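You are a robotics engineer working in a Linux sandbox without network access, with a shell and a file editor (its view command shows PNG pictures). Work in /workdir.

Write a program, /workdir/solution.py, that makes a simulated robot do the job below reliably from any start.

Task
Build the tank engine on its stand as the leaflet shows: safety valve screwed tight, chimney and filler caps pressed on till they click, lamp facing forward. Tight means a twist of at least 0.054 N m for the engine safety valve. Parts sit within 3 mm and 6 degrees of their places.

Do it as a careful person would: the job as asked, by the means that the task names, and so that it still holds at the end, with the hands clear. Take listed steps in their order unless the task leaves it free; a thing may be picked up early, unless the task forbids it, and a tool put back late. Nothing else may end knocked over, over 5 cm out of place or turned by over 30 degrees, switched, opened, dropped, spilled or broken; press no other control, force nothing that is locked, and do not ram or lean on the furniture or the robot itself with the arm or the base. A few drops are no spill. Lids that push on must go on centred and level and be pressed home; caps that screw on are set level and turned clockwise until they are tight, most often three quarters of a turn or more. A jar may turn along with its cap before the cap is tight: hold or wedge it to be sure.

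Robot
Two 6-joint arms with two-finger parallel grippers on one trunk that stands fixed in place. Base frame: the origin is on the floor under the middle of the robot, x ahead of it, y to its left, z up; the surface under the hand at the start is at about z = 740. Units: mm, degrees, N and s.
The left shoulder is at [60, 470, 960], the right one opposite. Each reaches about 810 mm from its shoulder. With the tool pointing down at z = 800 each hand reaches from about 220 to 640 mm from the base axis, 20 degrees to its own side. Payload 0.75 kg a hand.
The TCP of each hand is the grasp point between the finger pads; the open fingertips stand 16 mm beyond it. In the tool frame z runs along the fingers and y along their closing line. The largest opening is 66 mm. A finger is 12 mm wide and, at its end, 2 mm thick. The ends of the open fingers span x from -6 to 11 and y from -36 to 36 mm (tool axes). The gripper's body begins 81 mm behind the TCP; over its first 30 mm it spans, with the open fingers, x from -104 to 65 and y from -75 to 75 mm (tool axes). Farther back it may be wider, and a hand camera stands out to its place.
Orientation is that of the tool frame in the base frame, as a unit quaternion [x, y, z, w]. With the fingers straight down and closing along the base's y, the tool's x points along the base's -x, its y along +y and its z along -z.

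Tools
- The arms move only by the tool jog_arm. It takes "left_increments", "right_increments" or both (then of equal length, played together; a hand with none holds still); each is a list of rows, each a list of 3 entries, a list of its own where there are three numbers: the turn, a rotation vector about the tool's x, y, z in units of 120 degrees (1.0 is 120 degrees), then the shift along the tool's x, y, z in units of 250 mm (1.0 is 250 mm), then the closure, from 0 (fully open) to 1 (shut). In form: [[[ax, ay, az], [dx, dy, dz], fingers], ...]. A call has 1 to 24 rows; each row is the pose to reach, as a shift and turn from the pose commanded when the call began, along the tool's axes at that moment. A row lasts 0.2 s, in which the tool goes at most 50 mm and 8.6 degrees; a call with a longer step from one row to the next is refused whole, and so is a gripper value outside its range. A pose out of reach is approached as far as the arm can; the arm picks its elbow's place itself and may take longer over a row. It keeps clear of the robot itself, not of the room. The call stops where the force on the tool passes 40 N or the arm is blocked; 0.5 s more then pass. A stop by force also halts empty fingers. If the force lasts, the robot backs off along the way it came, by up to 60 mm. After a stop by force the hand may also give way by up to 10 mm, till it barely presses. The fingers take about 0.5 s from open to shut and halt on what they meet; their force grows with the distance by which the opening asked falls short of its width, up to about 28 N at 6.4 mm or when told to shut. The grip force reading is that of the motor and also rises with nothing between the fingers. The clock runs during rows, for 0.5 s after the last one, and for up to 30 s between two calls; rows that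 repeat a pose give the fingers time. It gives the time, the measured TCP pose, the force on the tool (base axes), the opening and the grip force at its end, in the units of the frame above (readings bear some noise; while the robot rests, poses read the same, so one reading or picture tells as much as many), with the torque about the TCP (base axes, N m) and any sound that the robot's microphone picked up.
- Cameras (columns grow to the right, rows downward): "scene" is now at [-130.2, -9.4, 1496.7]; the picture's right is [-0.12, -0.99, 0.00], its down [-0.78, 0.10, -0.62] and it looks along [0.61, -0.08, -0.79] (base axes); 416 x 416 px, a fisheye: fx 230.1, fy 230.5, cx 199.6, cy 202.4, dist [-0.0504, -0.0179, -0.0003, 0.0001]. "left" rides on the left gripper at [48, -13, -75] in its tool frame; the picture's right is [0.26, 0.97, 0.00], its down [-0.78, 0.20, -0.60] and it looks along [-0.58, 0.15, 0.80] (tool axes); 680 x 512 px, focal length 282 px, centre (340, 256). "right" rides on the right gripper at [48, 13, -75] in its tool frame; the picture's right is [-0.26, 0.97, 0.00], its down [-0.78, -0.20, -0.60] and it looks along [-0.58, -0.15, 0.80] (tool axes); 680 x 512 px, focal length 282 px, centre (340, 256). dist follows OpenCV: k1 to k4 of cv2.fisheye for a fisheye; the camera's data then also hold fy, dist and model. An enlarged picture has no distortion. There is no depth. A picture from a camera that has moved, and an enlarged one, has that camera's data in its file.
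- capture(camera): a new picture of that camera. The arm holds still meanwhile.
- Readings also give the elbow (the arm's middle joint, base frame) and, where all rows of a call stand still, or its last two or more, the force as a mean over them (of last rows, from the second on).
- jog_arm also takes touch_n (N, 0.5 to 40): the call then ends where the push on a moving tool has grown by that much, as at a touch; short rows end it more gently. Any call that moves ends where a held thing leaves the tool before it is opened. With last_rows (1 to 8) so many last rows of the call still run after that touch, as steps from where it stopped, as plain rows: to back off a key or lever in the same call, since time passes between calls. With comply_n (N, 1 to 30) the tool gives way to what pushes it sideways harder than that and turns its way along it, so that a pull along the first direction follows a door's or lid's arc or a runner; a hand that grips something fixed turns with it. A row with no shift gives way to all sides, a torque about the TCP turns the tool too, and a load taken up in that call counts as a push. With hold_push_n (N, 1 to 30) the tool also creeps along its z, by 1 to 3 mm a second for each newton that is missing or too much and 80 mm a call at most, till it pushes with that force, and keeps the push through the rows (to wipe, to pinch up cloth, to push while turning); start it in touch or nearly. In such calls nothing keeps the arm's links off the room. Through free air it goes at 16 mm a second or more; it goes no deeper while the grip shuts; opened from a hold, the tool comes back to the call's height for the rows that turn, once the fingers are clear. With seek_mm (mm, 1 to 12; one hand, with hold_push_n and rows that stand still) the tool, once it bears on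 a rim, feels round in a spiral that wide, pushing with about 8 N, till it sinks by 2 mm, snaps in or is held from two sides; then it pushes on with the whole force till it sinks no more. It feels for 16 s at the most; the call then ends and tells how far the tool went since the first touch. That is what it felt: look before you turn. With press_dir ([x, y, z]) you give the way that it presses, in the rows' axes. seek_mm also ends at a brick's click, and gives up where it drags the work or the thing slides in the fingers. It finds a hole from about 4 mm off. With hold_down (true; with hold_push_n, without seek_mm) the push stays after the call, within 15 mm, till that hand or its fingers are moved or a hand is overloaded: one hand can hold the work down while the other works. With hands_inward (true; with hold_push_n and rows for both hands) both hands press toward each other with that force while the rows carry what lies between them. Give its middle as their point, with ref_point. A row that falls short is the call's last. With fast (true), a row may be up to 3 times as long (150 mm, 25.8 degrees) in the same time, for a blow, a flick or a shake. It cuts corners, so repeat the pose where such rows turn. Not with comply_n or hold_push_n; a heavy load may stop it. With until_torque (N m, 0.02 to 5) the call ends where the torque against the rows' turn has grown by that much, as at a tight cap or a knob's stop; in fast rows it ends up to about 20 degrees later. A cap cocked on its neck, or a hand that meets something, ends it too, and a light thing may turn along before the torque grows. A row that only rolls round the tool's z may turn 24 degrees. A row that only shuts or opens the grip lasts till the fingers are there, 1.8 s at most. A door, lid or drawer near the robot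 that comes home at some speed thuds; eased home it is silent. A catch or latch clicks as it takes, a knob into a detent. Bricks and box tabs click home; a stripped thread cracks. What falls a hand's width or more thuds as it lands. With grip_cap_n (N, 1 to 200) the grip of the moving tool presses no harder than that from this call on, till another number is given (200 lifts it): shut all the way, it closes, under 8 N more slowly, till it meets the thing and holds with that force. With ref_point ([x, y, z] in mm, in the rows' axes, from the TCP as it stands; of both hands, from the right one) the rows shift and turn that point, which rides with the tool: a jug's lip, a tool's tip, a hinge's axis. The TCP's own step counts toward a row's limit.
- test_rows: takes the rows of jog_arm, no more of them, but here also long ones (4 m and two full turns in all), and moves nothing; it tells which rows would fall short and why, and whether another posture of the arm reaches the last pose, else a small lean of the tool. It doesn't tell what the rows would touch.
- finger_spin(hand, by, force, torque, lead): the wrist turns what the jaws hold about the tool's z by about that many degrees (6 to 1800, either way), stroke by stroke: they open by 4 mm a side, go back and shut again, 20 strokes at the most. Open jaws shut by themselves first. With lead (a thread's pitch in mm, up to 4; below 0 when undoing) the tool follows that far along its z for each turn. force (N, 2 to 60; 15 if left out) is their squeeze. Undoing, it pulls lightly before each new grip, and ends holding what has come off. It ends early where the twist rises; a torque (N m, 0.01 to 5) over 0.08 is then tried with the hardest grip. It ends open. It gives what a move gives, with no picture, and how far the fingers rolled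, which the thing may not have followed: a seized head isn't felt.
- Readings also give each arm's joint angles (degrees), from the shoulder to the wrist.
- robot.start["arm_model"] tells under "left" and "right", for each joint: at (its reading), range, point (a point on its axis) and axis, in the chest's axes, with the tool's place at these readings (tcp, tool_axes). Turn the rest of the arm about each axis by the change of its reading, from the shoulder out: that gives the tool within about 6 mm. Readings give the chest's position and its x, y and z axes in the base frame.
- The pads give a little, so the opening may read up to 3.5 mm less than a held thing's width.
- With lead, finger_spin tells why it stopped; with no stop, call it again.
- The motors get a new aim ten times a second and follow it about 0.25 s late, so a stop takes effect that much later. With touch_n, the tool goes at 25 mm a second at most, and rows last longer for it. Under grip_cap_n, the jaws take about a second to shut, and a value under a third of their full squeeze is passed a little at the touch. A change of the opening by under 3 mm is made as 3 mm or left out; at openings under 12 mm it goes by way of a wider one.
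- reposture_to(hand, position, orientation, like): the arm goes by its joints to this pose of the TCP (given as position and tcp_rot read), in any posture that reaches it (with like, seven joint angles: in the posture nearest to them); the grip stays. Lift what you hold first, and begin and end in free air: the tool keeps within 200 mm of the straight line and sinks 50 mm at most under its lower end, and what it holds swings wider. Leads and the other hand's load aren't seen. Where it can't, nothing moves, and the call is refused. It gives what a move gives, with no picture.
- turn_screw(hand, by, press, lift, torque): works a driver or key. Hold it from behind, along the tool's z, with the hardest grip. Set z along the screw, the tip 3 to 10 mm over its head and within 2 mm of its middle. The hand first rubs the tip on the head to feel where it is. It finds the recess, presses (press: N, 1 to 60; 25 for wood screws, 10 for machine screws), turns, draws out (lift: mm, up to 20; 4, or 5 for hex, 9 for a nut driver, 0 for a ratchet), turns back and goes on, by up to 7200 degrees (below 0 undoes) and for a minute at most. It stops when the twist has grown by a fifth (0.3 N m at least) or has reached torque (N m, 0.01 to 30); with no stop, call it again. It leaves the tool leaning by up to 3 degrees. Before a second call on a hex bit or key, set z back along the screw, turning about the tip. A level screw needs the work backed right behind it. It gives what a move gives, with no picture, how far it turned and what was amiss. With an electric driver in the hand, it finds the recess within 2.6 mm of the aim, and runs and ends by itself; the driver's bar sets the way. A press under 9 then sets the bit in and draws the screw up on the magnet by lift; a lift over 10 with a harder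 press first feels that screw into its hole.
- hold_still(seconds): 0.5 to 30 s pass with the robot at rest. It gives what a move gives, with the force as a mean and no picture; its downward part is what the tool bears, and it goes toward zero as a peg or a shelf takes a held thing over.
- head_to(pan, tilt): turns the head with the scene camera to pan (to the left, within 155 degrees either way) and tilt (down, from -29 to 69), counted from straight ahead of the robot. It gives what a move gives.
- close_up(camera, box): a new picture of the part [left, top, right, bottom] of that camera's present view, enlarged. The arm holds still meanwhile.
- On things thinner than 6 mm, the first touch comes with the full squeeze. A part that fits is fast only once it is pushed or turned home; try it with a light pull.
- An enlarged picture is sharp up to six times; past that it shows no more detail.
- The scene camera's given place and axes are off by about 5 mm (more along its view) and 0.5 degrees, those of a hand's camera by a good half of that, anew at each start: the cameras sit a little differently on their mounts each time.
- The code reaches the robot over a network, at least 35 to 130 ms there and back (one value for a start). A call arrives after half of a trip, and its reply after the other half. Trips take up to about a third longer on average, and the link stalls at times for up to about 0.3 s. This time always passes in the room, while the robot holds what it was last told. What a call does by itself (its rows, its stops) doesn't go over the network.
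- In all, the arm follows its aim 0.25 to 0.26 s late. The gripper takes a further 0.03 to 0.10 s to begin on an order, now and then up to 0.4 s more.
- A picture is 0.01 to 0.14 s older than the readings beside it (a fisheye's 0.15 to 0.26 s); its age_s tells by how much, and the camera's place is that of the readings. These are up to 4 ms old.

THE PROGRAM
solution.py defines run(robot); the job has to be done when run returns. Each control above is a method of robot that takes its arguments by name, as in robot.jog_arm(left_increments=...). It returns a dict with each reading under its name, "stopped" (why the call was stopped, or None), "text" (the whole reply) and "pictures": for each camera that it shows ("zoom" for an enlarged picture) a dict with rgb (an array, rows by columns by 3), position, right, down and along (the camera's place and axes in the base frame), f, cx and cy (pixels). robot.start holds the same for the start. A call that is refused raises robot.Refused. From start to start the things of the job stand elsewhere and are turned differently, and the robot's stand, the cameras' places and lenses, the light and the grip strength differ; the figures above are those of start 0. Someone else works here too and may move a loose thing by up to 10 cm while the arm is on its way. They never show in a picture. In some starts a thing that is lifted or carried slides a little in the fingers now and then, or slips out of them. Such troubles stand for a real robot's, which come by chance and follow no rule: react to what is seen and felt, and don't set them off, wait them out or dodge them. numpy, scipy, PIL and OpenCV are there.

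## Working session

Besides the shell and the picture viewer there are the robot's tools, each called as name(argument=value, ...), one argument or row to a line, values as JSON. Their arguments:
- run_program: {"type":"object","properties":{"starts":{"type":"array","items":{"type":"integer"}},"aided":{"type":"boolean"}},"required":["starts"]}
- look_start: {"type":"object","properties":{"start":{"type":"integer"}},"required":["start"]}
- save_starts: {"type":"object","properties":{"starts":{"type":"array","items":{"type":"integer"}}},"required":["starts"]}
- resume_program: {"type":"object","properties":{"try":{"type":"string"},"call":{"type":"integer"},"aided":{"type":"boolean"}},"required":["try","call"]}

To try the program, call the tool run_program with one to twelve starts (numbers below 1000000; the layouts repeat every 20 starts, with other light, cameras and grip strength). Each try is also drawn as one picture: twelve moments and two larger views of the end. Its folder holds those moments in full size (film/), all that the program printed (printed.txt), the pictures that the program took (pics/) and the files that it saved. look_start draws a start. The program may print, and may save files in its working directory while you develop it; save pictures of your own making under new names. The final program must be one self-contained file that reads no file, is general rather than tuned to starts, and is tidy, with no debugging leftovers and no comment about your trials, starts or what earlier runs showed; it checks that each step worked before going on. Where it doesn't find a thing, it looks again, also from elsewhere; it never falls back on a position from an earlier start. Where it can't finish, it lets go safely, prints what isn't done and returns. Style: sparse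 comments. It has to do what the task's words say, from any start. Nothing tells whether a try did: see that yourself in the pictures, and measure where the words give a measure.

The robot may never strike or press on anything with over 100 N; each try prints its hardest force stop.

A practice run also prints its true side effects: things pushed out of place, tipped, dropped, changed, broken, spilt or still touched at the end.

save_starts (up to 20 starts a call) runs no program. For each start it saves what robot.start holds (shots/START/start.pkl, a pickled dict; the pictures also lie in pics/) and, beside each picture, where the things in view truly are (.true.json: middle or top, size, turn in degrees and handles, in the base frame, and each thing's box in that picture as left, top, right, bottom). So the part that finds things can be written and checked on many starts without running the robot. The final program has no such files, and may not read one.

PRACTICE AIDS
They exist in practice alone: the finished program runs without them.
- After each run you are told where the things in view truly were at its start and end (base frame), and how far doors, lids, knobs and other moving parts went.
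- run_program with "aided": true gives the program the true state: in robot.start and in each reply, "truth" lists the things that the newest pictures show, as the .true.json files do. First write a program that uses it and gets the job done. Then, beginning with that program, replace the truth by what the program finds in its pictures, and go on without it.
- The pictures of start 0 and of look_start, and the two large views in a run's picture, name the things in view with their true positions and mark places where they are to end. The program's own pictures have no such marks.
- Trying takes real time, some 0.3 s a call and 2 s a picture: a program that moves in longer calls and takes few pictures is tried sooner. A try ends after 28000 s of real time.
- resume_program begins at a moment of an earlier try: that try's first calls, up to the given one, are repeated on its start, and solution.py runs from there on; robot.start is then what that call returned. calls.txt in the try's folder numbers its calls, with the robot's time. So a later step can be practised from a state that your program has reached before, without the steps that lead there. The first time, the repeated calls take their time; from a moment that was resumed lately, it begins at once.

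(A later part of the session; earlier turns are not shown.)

```bash
cd /workdir; for s in 26 35 36 38 39 20 29; do echo "== $s"; grep -E "press |SEATED (right fill|left fill|chimney|safety)" runs/032_start$s/trace.txt | cut -c1-140 | sed 's/truth-me.*//'; done; cat runs/032_start36/printed.txt | head
```

```text
== 26
604 1063s SEATED safety valve m 0.67 [-0.1, -0.2, 0.4] [-0.6, -0.9, 0.2] hd 78 views 1 
627 1102s SEATED safety valve m 0.66 [0.1, -0.0, 0.2] [-0.6, -1.2, -0.4] hd 79 views 1 
843 1431s    press True [0.2, -0.5, -1.5] calls 2
846 1433s SEATED right filler cap m 0.75 [-0.3, 0.2, 0.5] [-0.1, -0.0, 0.0] hd 8 views 1  cpu 194 wall 2411
885 1535s    press True [-0.2, 0.5, -1.4] calls 2
888 1537s SEATED left filler cap m 0.74 [0.3, -0.0, 0.1] [0.2, -0.1, -0.4] hd -142 views 1 
915 1580s    press True [0.6, -0.5, -2.3] calls 4
919 1584s SEATED chimney m 0.76 [-0.5, -0.6, 0.4] [-2.1, -0.8, -0.4] hd -158 views 1 
== 35
547 919s SEATED safety valve m 0.63 [-0.4, -0.0, 1.0] [-0.6, -0.5, -0.1] hd -68 views 1 
593 1022s SEATED safety valve m 0.63 [-0.2, 0.1, 0.6] [-0.1, -0.4, -0.2] hd -68 views 1 
882 1463s    press True [-0.1, 0.1, -1.4] calls 3
885 1465s SEATED right filler cap m 0.71 [0.2, 0.4, 0.6] [-0.3, 0.2, 0.2] hd 106 views 1  cpu 189 wall 2717
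921 1541s    press True [0.4, -0.3, -1.6] calls 3
924 1544s SEATED left filler cap m 0.79 [-0.2, -0.0, 0.5] [-0.0, -0.2, -0.0] hd -164 views 1 
955 1590s    press True [0.7, 0.6, -1.5] calls 3
959 1594s SEATED chimney m 0.74 [-0.1, -0.5, 1.0] [-1.4, -0.2, -0.3] hd -169 views 1  cpu 211 wall 2942
== 36
536 907s SEATED safety valve m 0.64 [-0.1, 0.4, 1.1] [-0.7, -0.2, 0.5] hd 25 views 1 
582 1010s SEATED safety valve m 0.63 [-0.3, 0.1, 1.1] [-0.3, -1.0, 0.1] hd 24 views 1 
864 1465s    press False [0.9, 1.1, 21.2] calls 10
883 1502s    press True [0.8, 1.5, 24.0] calls 11
891 1519s SEATED right filler cap m 0.73 [0.7, -0.9, 0.7] [-0.4, 0.6, 0.3] hd 15 views 2 
931 1595s    press True [-0.2, -0.8, -1.5] calls 2
934 1597s SEATED left filler cap m 0.82 [-0.2, -0.1, -0.5] [0.1, 0.2, 0.0] hd 157 views 1 
982 1678s    press True [-0.8, 0.8, -2.0] calls 3
986 1681s SEATED chimney m 0.76 [-1.1, -0.0, 1.3] [-0.3, 1.2, 0.5] hd 105 views 1 
== 38
700 1181s SEATED safety valve m 0.59 [0.0, 0.5, 0.9] [0.0, 0.3, -0.4] hd -56 views 2 
740 1252s SEATED safety valve m 0.56 [-0.0, -0.1, 0.9] [-0.2, 0.1, 0.4] hd -57 views 2 
966 1578s    press False [-0.6, -0.2, -6.5] calls 8
977 1591s    press True [0.2, 0.3, -1.4] calls 2
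980 1594s SEATED right filler cap m 0.74 [0.2, 0.0, 0.7] [-0.6, 0.3, 0.5] hd 14 views 1 
1004 1646s    press True [-1.0, -0.3, -5.2] calls 3
1011 1653s SEATED left filler cap m 0.81 [-0.1, 0.1, 0.3] [-0.1, 0.1, -0.5] hd 158 views 2  cpu 203 wall 2959
1066 1751s    press True [-2.9, -2.5, 2.0] calls 8
1073 1758s SEATED chimney m 0.69 [-0.5, -0.1, 0.5] [0.2, -0.2, 0.1] hd -177 views 2 
== 39
533 906s SEATED safety valve m 0.60 [-0.3, 0.8, 1.1] [-0.7, 0.1, -0.3] hd -162 views 1 
580 1020s SEATED safety valve m 0.61 [-0.1, 0.3, 1.0] [-0.8, 0.4, 0.1] hd -159 views 1 
856 1466s    press True [-0.5, 0.6, -5.7] calls 3
860 1471s SEATED right filler cap m 0.71 [0.7, 0.4, 0.3] [-0.5, 0.2, -0.2] hd -0 views 1  cpu 188 wall 2786
885 1534s    press True [-0.7, 0.3, -2.6] calls 3
889 1538s SEATED left filler cap m 0.75 [-0.1, -0.1, 0.1] [-0.4, -0.1, 0.1] hd -150 views 1  cpu 210 wall 2922
938 1617s    press True [0.5, 0.6, -3.7] calls 4
942 1620s SEATED chimney m 0.70 [-0.0, -0.5, 0.1] [-1.0, -0.7, 0.5] hd -139 views 1 
== 20
646 1105s SEATED safety valve m 0.66 [0.1, 0.8, 1.1] [-0.9, 0.2, -0.1] hd -39 views 1 
688 1197s SEATED safety valve m 0.64 [-0.2, 0.5, 1.3] [-0.9, -0.1, -0.0] hd -37 views 1 
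946 1543s    press True [-0.3, -0.0, -1.2] calls 3
949 1545s SEATED right filler cap m 0.74 [0.4, 0.4, 0.5] [0.1, -0.0, -0.1] hd 15 views 1 
981 1605s    press False [0.2, -0.0, -5.9] calls 10
993 1623s    press True [0.3, 0.2, -1.1] calls 2
996 1625s SEATED left filler cap m 0.75 [0.4, -0.2, 0.2] [0.3, 0.3, -0.0] hd -0 views 1  cpu 190 wall 2826
1024 1669s    press True [0.2, -0.1, -1.4] calls 4
1028 1672s SEATED chimney m 0.74 [-0.8, -0.3, 0.9] [-1.6, -0.7, -0.3] hd -164 views 1  cpu 192 wall 2920
== 29
543 948s SEATED safety valve m 0.62 [-0.2, 0.4, 1.2] [-0.7, -0.3, -0.0] hd 1 views 1 
591 1062s SEATED safety valve m 0.65 [-0.1, -0.1, 0.9] [-0.6, -1.2, 0.4] hd -0 views 1 
886 1500s    press False [-1.8, 0.0, 9.8] calls 8
907 1539s    press False [0.2, 0.6, 17.8] calls 11
915 1554s SEATED right filler cap m 0.76 [-0.2, -0.4, 1.1] [-0.4, 0.4, -0.1] hd 22 views 2 
954 1630s    press True [0.1, -0.1, -1.7] calls 3
957 1632s SEATED left filler cap m 0.80 [-0.2, -0.0, -0.2] [0.0, -0.0, 0.4] hd -164 views 1 
987 1675s    press True [-0.5, -1.3, -3.0] calls 4
991 1678s SEATED chimney m 0.74 [-0.7, -0.4, 0.8] [-1.5, -0.6, 0.1] hd -156 views 1 
undone []
```

```bash
cd /workdir; grep -h -B3 -A22 "press False" runs/032_start{26,35,36,38,39,20,29}/trace.txt | grep -v -E "follow|look" | cut -c1-150 | head -50; awk '$1>=672 && $1<=730' runs/032_start29/trace.txt | grep -v -E "follow|look" | cut -c1-170; awk '$1>=420 && $1<=440' runs/032_start35/trace.txt | cut -c1-220
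```

```text
851 1444s    settle [[0.2, -0.5, 2.0]] calls 4
854 1448s     creep [-0.1, 0.1, 0.6] [0.3, -0.3, 0.1] F 19
864 1465s    press False [0.9, 1.1, 21.2] calls 10
869 1478s   exam cap True m 0.72 sh 1.00 [-0.4, -0.2, 0.2, -0.3, 0.4, -0.1] up 1.00 riv [] truth-me [-4.0, 1.9, -0.2] t0 y-14.0
871 1482s    settle [[0.5, 0.5, 3.6]] calls 2
872 1483s     creep [-0.4, -0.6, 0.8] [-0.2, -0.2, 0.2] F 21
882 1496s    ! jog_arm ['heard: snap']
883 1502s    press True [0.8, 1.5, 24.0] calls 11
891 1519s SEATED right filler cap m 0.73 [0.7, -0.9, 0.7] [-0.4, 0.6, 0.3] hd 15 views 2 truth-me [-4.0, 2.0, 0.8] t0 y-15.0 cpu 138 wall 2714
891 1519s FITTED right filler cap
891 1519s  plan cap left cost 3.38 final tilts 35 35 w 15.00 8.0s
894 1532s   exam cap True m 0.86 sh 1.00 [0.1, -0.4, 0.8, 0.3, 0.0, 0.4] up 1.00 riv [] truth-me [-4.5, 2.5, -0.2] t0 y-40.0
--
956 1564s    settle [[0.2, -0.5, 0.1], [0.2, -0.5, 0.1]] calls 2
958 1566s     creep [-0.2, 0.4, 0.4] [-0.2, 0.1, 0.1] F 5
966 1578s    press False [-0.6, -0.2, -6.5] calls 8
967 1579s     grip 17.80 w 18.30 f 0.40 [0.8, -0.8, -0.7]
971 1583s   exam cap True m 0.74 sh 1.00 [0.3, 0.0, 5.3, -0.5, 0.1, -0.3] up 1.00 riv [] 
973 1587s    settle [[0.2, -0.5, 0.6]] calls 2
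975 1588s     creep [0.1, -0.5, 0.3] [-0.0, 0.1, 0.2] F 4
976 1590s    ! jog_arm ['heard: snap']
977 1591s    press True [0.2, 0.3, -1.4] calls 2
980 1594s SEATED right filler cap m 0.74 [0.2, 0.0, 0.7] [-0.6, 0.3, 0.5] hd 14 views 1 truth-me [1.2, -8.0, -0.3] t0 y120.0 cpu 180 wall 2840
980 1594s FITTED right filler cap
980 1594s  plan cap right cost 1.76 final tilts 5 5 w 15.00 10.2s
984 1611s   exam cap True m 0.88 sh 1.00 [0.5, 0.0, 0.7, -0.1, -0.3, -0.3] up 1.00 riv [] truth-me [-1.2, -8.4, -1.0] t0 y-96.0
988 1618s    settle [[0.1, 0.7, 2.2]] calls 4
989 1619s     creep [-1.0, -0.9, 0.8] [-0.0, 0.4, -0.1] F 3
--
969 1591s    settle [[-0.2, 0.6, -0.6], [-0.2, 0.6, -0.6]] calls 6
971 1593s     creep [-0.1, -0.2, 0.1] [-0.0, 0.1, 0.1] F 4
981 1605s    press False [0.2, -0.0, -5.9] calls 10
982 1606s     grip 18.00 w 18.10 f 0.10 [-0.8, 0.1, -0.6]
987 1615s   exam cap True m 0.74 sh 1.00 [0.6, 0.3, 4.4, -0.0, 1.3, 0.2] up 1.00 riv [] 
989 1618s    settle [[-0.5, -0.3, -0.8]] calls 2
991 1620s     creep [-0.3, -0.6, -0.4] [0.1, -0.1, -0.0] F 6
992 1622s    ! jog_arm ['heard: snap']
993 1623s    press True [0.3, 0.2, -1.1] calls 2
996 1625s SEATED left filler cap m 0.75 [0.4, -0.2, 0.2] [0.3, 0.3, -0.0] hd -0 views 1  cpu 190 wall 2826
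996 1625s FITTED left filler cap
996 1625s  plan chimney right cost 3.79 final tilts 37 55 w 15.50 0.5s
1000 1635s   exam chimney True m 0.79 sh 1.00 [-0.7, 0.4, -1.5, 2.6, 4.0, -0.0] up 0.05 riv [] truth-me [9.7, 1.5, -1.4] t87 y-124.0
1002 1638s    settle [[-0.6, -0.3, 1.0]] calls 2
1003 1639s     creep [0.1, 0.4, 0.2] [0.3, 0.2, -0.2] F 5
1004 1640s     grip 0.00 w 14.60 f 26.50 [1.2, 0.1, 0.2]
--
872 1481s    settle [[0.7, 0.1, 0.2]] calls 2
878 1488s     creep [0.6, 0.3, 1.2] [0.6, -0.6, -0.0] F 18
886 1500s    press False [-1.8, 0.0, 9.8] calls 8
890 1510s   exam cap True m 0.65 sh 1.00 [-0.2, 0.1, -0.6, -0.2, -0.8, -0.1] up 1.00 riv [] truth-me [2.7, -3.3, 0.6] t0 y85.0
674 1171s     creep [3.6, 1.7, 7.7] [0.6, -1.4, 0.2] F 18
682 1188s    STIR False [7.0, 3.7, 7.8] calls 8
683 1190s >>> bunker: the bunker didn't go down
683 1190s  plan bunker right cost 0.25 final tilts 19 19 w 18.20 0.0s
686 1191s   load bunker True m 0.71 sh 1.00 [2.1, 0.0, 0.7, 0.0, -0.2, 0.1] w 18.20 truth-me [-6.4, -2.6, -2.9] t3 y-90.0
690 1197s    settle [[0.2, 0.1, 0.6], [0.2, -0.1, 0.6]] calls 4
692 1199s     creep [2.4, 1.7, 7.9] [0.2, -0.9, -0.0] F 12
700 1217s    STIR False [5.0, 0.0, 7.8] calls 8
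701 1218s >>> bunker: the bunker didn't go down
701 1218s  plan bunker right cost 4.66 stage [ 457. -294.  748.] tilts 19 20 w 17.90 0.8s
704 1222s   load bunker False m 0.74 sh 1.00 [-7.5, 0.0, -2.7, -0.1, 0.1, 0.2] w 17.90 truth-me [0.5, -2.4, -3.3] t2 y-130.0
704 1222s  plan bunker right cost 4.65 stage [ 457. -294.  748.] tilts 20 20 w 17.90 0.8s
707 1224s   load bunker True m 0.74 sh 1.00 [-0.0, -0.0, -0.1, 0.0, -0.4, -0.0] w 17.90 truth-me [0.9, -1.7, -4.0] t2 y-130.0
711 1229s     creep [0.7, 0.2, 2.5] [0.3, -0.5, 0.0] F 19
712 1232s     grip 34.20 w 34.00 f 0.10 [-0.0, 0.1, 0.2]
713 1234s  plan bunker right cost 0.40 final tilts 10 10 w 18.50 0.1s
717 1241s   exam bunker True m 0.83 sh 1.00 [-1.2, -1.3, 0.2, -3.2, 3.7, 0.0] up 1.00 riv [] truth-me [2.0, -1.0, -3.8] t0 y-130.0
719 1244s    settle [[-0.1, 0.5, -0.3]] calls 2
720 1245s     creep [0.2, -1.0, -0.1] [0.1, 0.2, -0.2] F 4
721 1246s     grip 0.00 w 18.40 f 32.80 [-0.0, 0.8, -0.7]
724 1248s   load bunker True m 0.79 sh 1.00 [-0.6, -0.5, 0.4, 1.8, -0.5, 0.8] w 18.20 truth-me [1.2, -1.4, -2.3] t2 y-130.0
724 1248s  plan bunker right cost 0.20 final tilts 12 11 w 18.20 0.0s
728 1256s   load bunker True m 0.64 sh 1.00 [0.2, 0.0, -0.3, 0.2, 0.5, 0.1] w 18.20 truth-me [1.3, -2.9, -2.9] t4 y90.0
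420 646s   exam valve True m 0.74 sh 1.00 [-0.7, -0.2, -1.0, -1.6, 0.0, 0.1] up 0.02 riv [] truth-me [-0.5, -8.3, 1.6] t90 y-3.0
421 647s     follow None [0.3, -1.4, -1.4] q3 114 F 6
422 649s     follow None [-0.1, -1.3, -1.3] q3 113 F 6
423 650s     follow None [0.6, 0.8, 0.8] q3 114 F 8
424 652s     follow None [0.8, 0.1, 0.1] q3 112 F 6
424 652s    settle [[-0.9, 0.1, -0.5]] calls 4
428 656s    ! jog_arm ['stopped in row 2 (right hand): the force on the tool passed its limit at 42 N (the readings are from after the stop); the commanded pose is now the measured one']
428 656s >>> safety valve: the right arm stopped: stopped in row 2 (right hand): the force on the tool passed its limit at 42 N (the readings are from after the stop); the commanded pose is now the measured one
430 658s  plan valve right cost 6.45 final tilts 24 65 w 16.00 1.3s
432 666s     follow None [-0.1, -1.6, -0.8] q3 97 F 3
434 666s   exam valve True m 0.72 sh 1.00 [0.2, -0.1, 1.0, 0.3, 0.0, -0.4] up 0.01 riv [] truth-me [-0.7, -8.2, 0.5] t90 y-3.0
435 668s     follow None [0.3, -1.2, -0.3] q3 96 F 7
436 670s     follow None [0.5, -0.2, -0.5] q3 95 F 7
436 670s    settle [[-0.6, 0.4, 0.4]] calls 2
437 670s     creep [0.0, -0.1, 0.1] [-0.1, 0.0, -0.1] F 8
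438 672s     grip 0.00 w 14.70 f 31.50 [-0.0, 0.8, -0.3]
439 673s     follow valve [0.3, 0.6, 0.7] q3 95 F 5
```

```bash
cd /workdir && wc -l src/* && cat src/f_arm.py
```

```text
      0 src/__pycache__
    144 src/a_base.py
    153 src/b_shape.py
    200 src/c_models.py
    312 src/d_vision.py
    327 src/e_search.py
    308 src/f_arm.py
    398 src/g_scene.py
    289 src/h_plan.py
    417 src/i_build.py
   2548 totalwc: src/__pycache__: Is a directory
```

```bash
cd /workdir && cat src/i_build.py
```

```text
from h_plan import *


# ---------------------------------------------------------------- building

# A seat: the kind of part, what it goes on and where, and the drops that lead there, each (forward, from, to) of that place.
Seat = namedtuple("Seat", "kind on place drops")
PINS = [(0, 11, 0.4)]
SEATS = {
    "front wheelset": Seat("wheelset", "stand", (45, 0, 35), [(0, 10, 0.3)]),
    "rear wheelset": Seat("wheelset", "stand", (-45, 0, 35), [(0, 10, 0.3)]),
    "chassis": Seat("chassis", "stand", (2, 0, 61), [(0, 34, 0.5)]),
    "toolbox": Seat("toolbox", "chassis", (83, 36, 0), PINS),
    "right tank": Seat("tank", "chassis", (0.5, -34.5, 0), PINS),
    "left tank": Seat("tank", "chassis", (0.5, 34.5, 0), PINS),
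    "lamp": Seat("lamp", "chassis", (111, 0, 0), PINS),
    "smokebox": Seat("smokebox", "chassis", (79, 0, 0), PINS),
    "boiler": Seat("boiler", "chassis", (3, 0, 0), [(-2.5, 50, 39), *PINS]),
    "safety valve": Seat("valve", "boiler", (-33, 0, 65.5), [(0, 10.5, 3.5)]),
    "sand dome": Seat("sand dome", "boiler", (37, 0, 58), [(0, 13, 0.7)]),
    "steam dome": Seat("steam dome", "boiler", (3, 0, 58), [(0, 13, 0.7)]),
    "bunker": Seat("bunker", "chassis", (-110.5, 0, 0), PINS),
    "gas tank": Seat("gas tank", "chassis", (-77.5, 0, 0), PINS),
    "cab": Seat("cab", "chassis", (-77.5, 0, 0), [(-1.8, 62, 51), (0.4, 41.5, 31), *PINS]),
    "roof": Seat("roof", "cab", (0, 0, 77.8), [(0, 10, 0.4)]),
    "right filler cap": Seat("cap", "right tank", (40, 0, 29), [(0, 11, 3)]),
    "left filler cap": Seat("cap", "left tank", (40, 0, 29), [(0, 11, 3)]),
    "chimney": Seat("chimney", "smokebox", (0, 0, 61), [(0, 14, 4)]),
}
FASTENED = ("valve", "cap", "chimney")
HOVER, PITCH, VALVE_GRIP = 42, 1.5, 14
TROUBLES = (Setback, ValueError, IndexError, ZeroDivisionError)


class Builder:
    def __init__(self, robot):
        self.scene, self.fitted = Scene(robot), {}
        self.shunned, self.misses, self.presses = [], 0, 0
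        self.taken_at = self.held_width = None

    def seat_pose(self, name):
        seat = SEATS[name]
        if name == "chassis" and {"front wheelset", "rear wheelset"} <= set(self.fitted):
            front, rear = (self.fitted[end + " wheelset"].local[:3, 3] for end in ("front", "rear"))
            return self.scene.bench.T @ frame(swing([1, 0, 0], (front - rear) * [1, 1, 0]),
                                              (front + rear) / 2 * [1, 1, 0] + seat.place)
        below = self.fitted[seat.on].T if seat.on in self.fitted else self.seat_pose(seat.on)
        return below @ shift(seat.place)

    def planner(self, part, name=None, ignored=()):
        """A planner for a part's way to a seat, by default the next one of its kind."""
        free = [other for other in SEATS if other not in self.fitted]
        name = name or next(other for other in free if SEATS[other].kind == part.kind)
        ghosts = [Body(SEATS[n].kind, SHAPES[SEATS[n].kind], self.seat_pose(n)) for n in free[:free.index(name)]]
        drops = SEATS[name].drops
        return Planner(self.scene, part, self.seat_pose(name) @ shift(0, 0, drops[-1][2]), drops[0][1] + 5, ghosts, ignored)

    def socket_of(self, part):
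        """The seat in which a part stands that is screwed or pressed on, and so must not be lifted; or None."""
        for name, seat in SEATS.items():
            if seat.kind == part.kind and seat.kind in FASTENED and seat.on in self.fitted and name not in self.fitted:
                T = inv(self.seat_pose(name)) @ part.T
                if norm(T[:2, 3]) < 3 and abs(T[2, 3]) < seat.drops[-1][2] + 3.3 and T[2, 2] > 0.95:
                    return name
        return None

    # ---- taking hold and letting go

    def way_out(self, arm, T):
        """The freest straight way for the empty hand from a pose."""
        sideways = unit(UP - T[:3, 1] * T[2, 1])
        ways = np.vstack([sideways, unit(between(sideways, -T[:3, 2], 4))])
        poses = arm.within_reach(frame(p=ways[:, None] * np.linspace(3, HOVER, 8)[:, None]) @ T)
        room = hand_gaps(poses.reshape(-1, 4, 4), arm.opening, self.scene.obstacles(), 8.0).reshape(len(ways), -1)
        return ways[np.argmax(room.min(1) + room.mean(1) + 0.3 * np.arange(len(ways)) / len(ways))]

    def take(self, part, leg, force=200):
        """Takes hold of a part as a leg has it; False if the part turns out to lie otherwise."""
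        scene, arm = self.scene, leg.arm
        arm.opening, assumed = min(leg.width + leg.spare, OPEN), part.T
        grasp = leg.source @ leg.grasp
        way = self.way_out(arm, grasp)
        self.shunned.append((arm, grasp))
        scene.travel(arm, shift(HOVER * way) @ grasp)
        if not scene.confirm(arm, scene.look(arm), part):
            raise Setback(f"the {part.kind} isn't where it was")
        if doubtful(part) or not alike(part.kind, part.T, assumed, 4, 5):
            self.shunned.pop()
            return False
        grasp = part.T @ inv(assumed) @ grasp
        arm.settle(shift(5.5 * way) @ grasp, -way, PAD[None], 0.9)
        if arm.creep(grasp, PAD, -way) > 3.5:
            arm.move(shift(HOVER * way) @ grasp, pace=15)
            raise Setback(f"the fingers didn't get round the {part.kind}")
        slack = inv(arm.tool.T) @ grasp
        arm.grip(0, grip_cap_n=force)
        if abs(arm.width + 0.8 - leg.width) > min(4, 0.6 * leg.width):
            arm.grip(leg.width + leg.spare)
            arm.move(shift(HOVER * way) @ grasp, pace=15)
            raise Setback(f"the fingers missed the {part.kind}")
        self.shunned.pop()
        part.carrier, arm.load, self.taken_at, self.held_width = arm.tool, part, arm.tool.T, arm.width
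        part.local = shift(slack[0, 3], 0, slack[2, 3]) @ inv(leg.grasp)
        return True

    def check_load(self, arm):
        """Whether the held part still sits in the fingers as it did."""
        if arm.width < 0.4 * self.held_width:
            raise Setback(f"the {arm.load.kind} slipped out of the fingers")
        return self.scene.look_at_load(arm)

    def unload(self, arm):
        part, T = arm.load, arm.load.T
        part.carrier, part.local, arm.load = None, T, None

    def release(self, arm):
        """Opens as far as there is room and draws the hand away."""
        openings = np.minimum(self.held_width + np.arange(DROP_SPARE, 18, 2), OPEN)
        room = hand_gaps(np.array([arm.tool.T] * len(openings)), openings, self.scene.obstacles())
        self.unload(arm)
        arm.grip(openings[np.argmax(np.minimum(room + 1, (openings - self.held_width) / 2))])
        arm.move(shift(HOVER * self.way_out(arm, arm.tool.T)) @ arm.tool.T, pace=9)

    def put_down(self, arm, target, insist=False):
        part = arm.load
        self.scene.travel(arm, shift(0, 0, 22) @ target @ inv(part.local))
        if insist or self.check_load(arm):
            goal = nearest_twin(part.kind, target, part.T) @ inv(part.local)
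            arm.move(shift(0, 0, 5) @ goal, pace=8)
            arm.creep(goal, PAD, -UP)
            self.release(arm)
            self.misses = 0

    def put_back(self, arm):
        """Puts the held part down where it was taken from, however it sits in the fingers."""
        there = arm.load.at(self.taken_at @ arm.load.local)
        sunk = min(gap_below(there, [self.scene.bench, self.scene.table]), 0)
        self.put_down(arm, shift(0, 0, -sunk) @ there.T, insist=True)

    # ---- putting a part on the engine

    def insert(self, arm, name, target):
        """Lowers the held part into its seat, makes it fast and lets go; False if it is still in the hand."""
        part, drops = arm.load, SEATS[name].drops
        rest = inv(self.seat_pose(name) @ shift(0, 0, drops[-1][2])) @ target
        aside = RANDOM.normal(0, 0.7, 2) * (self.misses > 0) + [0, 0.8 * (part.kind == "chassis")]

        def tool_at(forward, up):
            return self.seat_pose(name) @ shift(forward + aside[0], aside[1], up) @ rest @ inv(part.local)

        self.scene.travel(arm, tool_at(drops[0][0], drops[0][1] + RUN))
        if not self.check_load(arm):
            return False
        span = 0 if part.kind in (*ROUND, "lamp") else np.minimum(0.6 * part.shape.high, 45) * [1, 1, 0]
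        feet = apply(part.local, np.array([[1], [-1]]) * span + UP * part.shape.low[2] * (part.kind != "wheelset"))
        arm.clicked = False
        for forward, high, low in drops:
            arm.settle(tool_at(forward, high), -UP, feet, 1 if forward else 0.5)
            if not arm.lower(tool_at(forward, low), feet.mean(0), 2 if part.kind in FASTENED else 3):
                self.scene.lift(arm, tool_at(forward, drops[0][1] + RUN))
                self.misses += 1
                raise Setback(f"the {name} didn't go down")
        self.make_fast(arm, name, 1200)
        return True

    def make_fast(self, arm, name, degrees):
        """Screws or presses the held part on, where it is one that needs it, and lets go."""
        part = arm.load
        try:
            if part.kind == "valve":
                self.screw(arm, name, degrees)
            elif part.kind == "chimney" or part.kind == "cap" and self.may_press(arm, name):
                self.press(arm, name, part.local[:3, 3])
        finally:
            self.release(arm)

    def may_press(self, arm, name):
        """Whether a cap is held firmly and level, with room for the hand to follow it home."""
        cap, home = arm.load, nearest_twin("cap", self.seat_pose(name), arm.load.T)
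        firm = norm(cap.middle - apply(arm.tool.T, PAD)) < 3.2 and angle(cap.T[:3, 2], UP) < 4
        return firm and hand_gaps((home @ inv(cap.local))[None], arm.width + DROP_SPARE, self.scene.obstacles())[0] > 1.2

    def press(self, arm, name, point):
        """Presses a part home, a little toward the engine's middle line so as not to tip the engine."""
        aside = apply(inv(self.scene.bench.T), self.seat_pose(name)[:3, 3])[1]
        arm.press(unit(-UP - aside / 250 * self.scene.bench.T[:3, 1]), point)
        self.presses += 3 if arm.clicked else 1

    def poke(self, cap, name, count=2500):
        """Presses a cap home with the shut fingertips; returns the arm, or None if the cap turns out to lie otherwise."""
        scene, top = self.scene, shift(0, 0, cap.shape.high[2])
        R = rot(RANDOM.normal(0, 14, (count, 3)) * [1, 1, 0]) @ about("z", RANDOM.uniform(0, 360, count)) @ DOWN
        tips = TIP - np.clip(R[:, 2, :2] * 10, -1, 1) @ [[4, 0, 0], [0, 1, 0]]
        T = frame(R, (self.seat_pose(name) @ top)[:3, 3] - np.einsum("nij,nj->ni", R, tips))
        cost = np.array([strain(arm, T, 12) for arm in scene.arms]) + 5 * np.abs(R[:, 2, 0])
        able = np.isfinite(cost).any(0)
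        cost[:, able] += crowding(hand_gaps(T[able], 0, scene.obstacles(cap)) - 1)
        k, i = np.unravel_index(cost.argmin(), cost.shape)
        if not np.isfinite(cost[k, i]):
            raise Setback(f"no hand gets at the {name}")
        arm, assumed = scene.arms[k], self.seat_pose(name)
        arm.opening = 0
        scene.travel(arm, shift(0, 0, HOVER) @ T[i])
        if not scene.confirm(arm, scene.look(arm), cap) or self.socket_of(cap) != name:
            return None
        home = self.seat_pose(name) @ inv(assumed) @ T[i]
        arm.settle(shift(0, 0, 9) @ home, -UP, tips[i][None], 0.7)
        arm.clicked = False
        arm.creep(shift(0, 0, 2) @ home, tips[i], -UP)
        self.press(arm, name, tips[i])
        arm.move(shift(0, 0, HOVER) @ home, pace=9)
        return arm

    def screw(self, arm, name, degrees):
        """Turns the held valve clockwise, stroke by stroke, with a grip that slips once the valve is tight."""
        part, foot = arm.load, arm.load.T[:3, 3]
        height = np.clip(apply(inv(self.seat_pose(name)), foot)[2], 0, 5)
        poses = turned(turned(arm.tool.T, swing(part.T[:3, 2], UP), foot), about("z", np.arange(70, -61, -5)), foot)
        free = np.isfinite(strain(arm, poses, 0, slack=3)) & (hand_gaps(shift(0, 0, -height) @ poses, 26, self.scene.obstacles()) > 3)
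        first, last = 14 - np.argmin(np.r_[free[13::-1], False]), 14 + np.argmin(np.r_[free[15:], False])
        if last - first < 5:
            raise Setback("there is no room to turn the valve")
        begin, done, bias = 14, 0, np.zeros(3)
        arm.grip(0, grip_cap_n=VALVE_GRIP)
        for _ in range(45):
            end = min(last, begin + (degrees - done) // 5)
            arm.move(*shift(bias - 1.5 * UP) @ poses[begin:end + 1], pace=12)
            sunk = min(PITCH * (end - begin) / 72, height)
            done, height, poses, begin = done + 5 * (end - begin), height - sunk, shift(0, 0, -sunk) @ poses, first + 2
            if done >= degrees:
                break
            arm.grip(26)
            for back in (end, begin, begin):
                arm.move(*shift(bias) @ poses[first:back + 1][::-1], *shift(bias) @ poses[first + 1:begin + 1], pace=25)
                miss = arm.short_of(poses[begin], PAD)
                bias += 0.7 * miss
                if norm(miss * [1, 1, 0.5]) < 1.3:
                    break
            arm.grip(0)
            if abs(arm.width - self.held_width) > 3:
                raise Setback("the fingers missed the valve")

    def fasten(self, part, name):
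        """Works on a part that stands in its socket; True if it is fast and seated then."""
        if part.kind == "cap":
            arm = self.poke(part, name)
            return arm is not None and self.presses > 1 and self.seated(arm, part, name)
        leg = self.planner(part, name).in_place()
        if leg is None:
            raise Setback(f"no hand gets at the {name}")
        before, height = part.T, (inv(self.seat_pose(name)) @ part.T)[2, 3]
        if not self.take(part, leg, VALVE_GRIP if part.kind == "valve" else 200):
            return False
        leg.arm.clicked = False
        self.make_fast(leg.arm, name, 90 if height < 1 else 450 + 240 * int(height))
        part.T = nearest_twin(part.kind, part.T, before)
        if part.kind == "chimney":
            return self.presses > 1 and self.seated(leg.arm, part, name)
        # These strokes turn a loose valve's hexagon by half a face.
        return self.seated(leg.arm, part, name) and abs((heading(part.T) - heading(before) + 30) % 60 - 30) < 12

    def seated(self, arm, part, name):
        """Looks, from more than one side if need be, whether a part has come to rest in its seat."""
        scene, views, others = self.scene, [], self.scene.things(part)
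        part.sights, part.rivals = [], []
        for attempt in range(3):
            if attempt or part.kind in ("lamp", "valve"):
                arm = scene.peer(part, toward=-UP - scene.bench.T[:3, 0] if part.kind == "lamp" else None)
            view = scene.look(arm)
            seat = nearest_twin(part.kind, self.seat_pose(name), part.T)
            body = part.at(seat)
            views.append(arm.close_up(view, body))
            part.sights.append(body.middle - view.eye)
            fit(views, [body], {body: leeway(2, 3)}, others, (4, 2, 1), guesses=200)
            for span, step in {"lamp": [(180, 20), (12, 2)], "valve": [(30, 4)]}.get(part.kind, ()):
                spin(views, body, others, span, step)
            if evidence(views, body, others).match > 0.52:
                part.T = body.T
                home = alike(part.kind, body.T, seat, 1.5 if part.kind in FASTENED else 2.2, 3.8)
                if attempt or home and angle(part.sights[-1], -UP) > 15:
                    return home
            elif attempt:
                break
        scene.confirm(arm, view, part)
        return False

    def adopt(self, part, name):
        """Counts a seated part to the engine."""
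        seen = nearest_twin(part.kind, part.T, self.seat_pose(name))
        part.carrier, self.fitted[name] = self.fitted[SEATS[name].on], part
        part.T = seen if SEATS[name].on == "stand" else self.seat_pose(name)
        self.scene.loose.remove(part)
        self.scene.built.append(part)

    # ---- the order of things

    def shut_in(self, part, name):
        """Whether the engine will be in the way of a part by the time it is due."""
        if apply(inv(self.scene.bench.T), part.middle)[1] > -30:
            return False
        planner = self.planner(part, name, self.scene.loose)
        later = planner.picks(planner.obstacles + planner.ghosts)[0].min()
        return later > 7 and later > planner.picks(planner.obstacles)[0].min() + 2.5

    def deliver(self, arm, name, early):
        """Takes the held part a step on; True if it is fast and seated then."""
        part = arm.load
        due = part.kind == SEATS[name].kind
        leg = self.planner(part, name if due else None).first_leg(early=early or not due or self.misses > 1)
        if leg is None:
            self.shunned.append((arm, self.taken_at))
            self.put_back(arm)
        elif not leg.final:
            self.put_down(arm, leg.target)
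        elif self.insert(arm, name, leg.target) and (part.kind not in ("cap", "chimney") or self.presses > 1):
            return self.seated(arm, part, name) and part.kind != "valve"
        return False

    def fetch(self, parts, name, early):
        """Picks up the handiest of some parts, or first a neighbour that is in its way."""
        planners = [self.planner(part, name) for part in parts]
        plans = [(leg, planner.part) for planner in planners if (leg := planner.first_leg(self.shunned, early))]
        if not plans or min(leg.cost for leg, _ in plans) > 12:
            blockers = [planner.blocker() for planner in planners]
            others = [other for other in blockers if other and other not in parts] if all(blockers) else []
            plans = [(leg, other) for other in others if (leg := self.planner(other).first_leg(self.shunned, True))] or plans
        if not plans:
            for part in parts:
                part.rivals, part.sights = [(0, inv(part.T) @ T) for T in look_alikes(part)], part.sights[-1:]
            raise Setback(f"there is no way to bring the {name} to its place")
        leg, part = min(plans, key=lambda plan: plan[0].cost)
        if self.take(part, leg):
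            self.presses = 0
            self.scene.lift(leg.arm, shift(0, 0, 18) @ leg.arm.tool.T)
            self.check_load(leg.arm)

    def advance(self, name, early):
        """Does the next thing for a seat; True once nothing is left to do."""
        scene, kind = self.scene, SEATS[name].kind
        holder = next((arm for arm in scene.arms if arm.load), None)
        if holder:
            part = holder.load
            done = self.deliver(holder, name, early)
        else:
            scene.survey([] if early else [kind])
            parts = [part for part in scene.loose if part.kind == kind and self.socket_of(part) in (None, name)]
            part = next((part for part in parts if self.socket_of(part)), None)
            parts = [part for part in parts if not early or self.shut_in(part, name)]
            if not parts and not early:
                raise Setback(f"the {name} isn't in sight")
            if part is None:
                if parts:
                    self.fetch(parts, name, early)
                return not parts
            done = self.fasten(part, name)
        if done:
            self.adopt(part, name)
        return done

    def recover(self):
        for arm in self.scene.arms:
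            with suppress(Setback):
                self.scene.steady(arm)
            if arm.load and arm.width < 0.4 * self.held_width:
                part = arm.load
                self.unload(arm)
                self.scene.forget(part)

    def bring(self, name, early=False):
        """Brings a part to its seat; early, it only fetches parts of that kind out from behind the stand."""
        self.shunned, self.misses, self.presses, setbacks = [], 0, 0, 0
        for _ in range(10 if early else 30):
            try:
                if self.advance(name, early):
                    return
            except TROUBLES as trouble:
                print(f"{name}: {trouble}")
                self.recover()
                setbacks += 1
                if setbacks > (2 if early else 6):
                    break
        self.empty_hands()

    def empty_hands(self):
        for arm in self.scene.arms:
            for let_go in (self.put_back, self.put_back, self.release):
                if arm.load:
                    with suppress(*TROUBLES):
                        let_go(arm)
                    self.recover()

    def build(self):
        scene = self.scene
        scene.find_parts(scene.find_fixtures(), 2)
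        self.fitted["stand"] = scene.bench
        for arm in scene.arms:
            scene.calibrate(arm)
        scene.survey(KIT)
        for name in list(SEATS)[:2:-1]:
            self.bring(name, early=True)
        for name in SEATS:
            if SEATS[name].on in self.fitted:
                self.bring(name)


def run(robot):
    builder = Builder(robot)
    try:
        builder.build()
    except TROUBLES as trouble:
        print(trouble)
    builder.empty_hands()
    for arm in builder.scene.arms:
        with suppress(*TROUBLES):
            builder.scene.park(arm)
    undone = [name for name in SEATS if name not in builder.fitted]
    print("Not done: " + ", ".join(undone) if undone else "The engine is built.")
```

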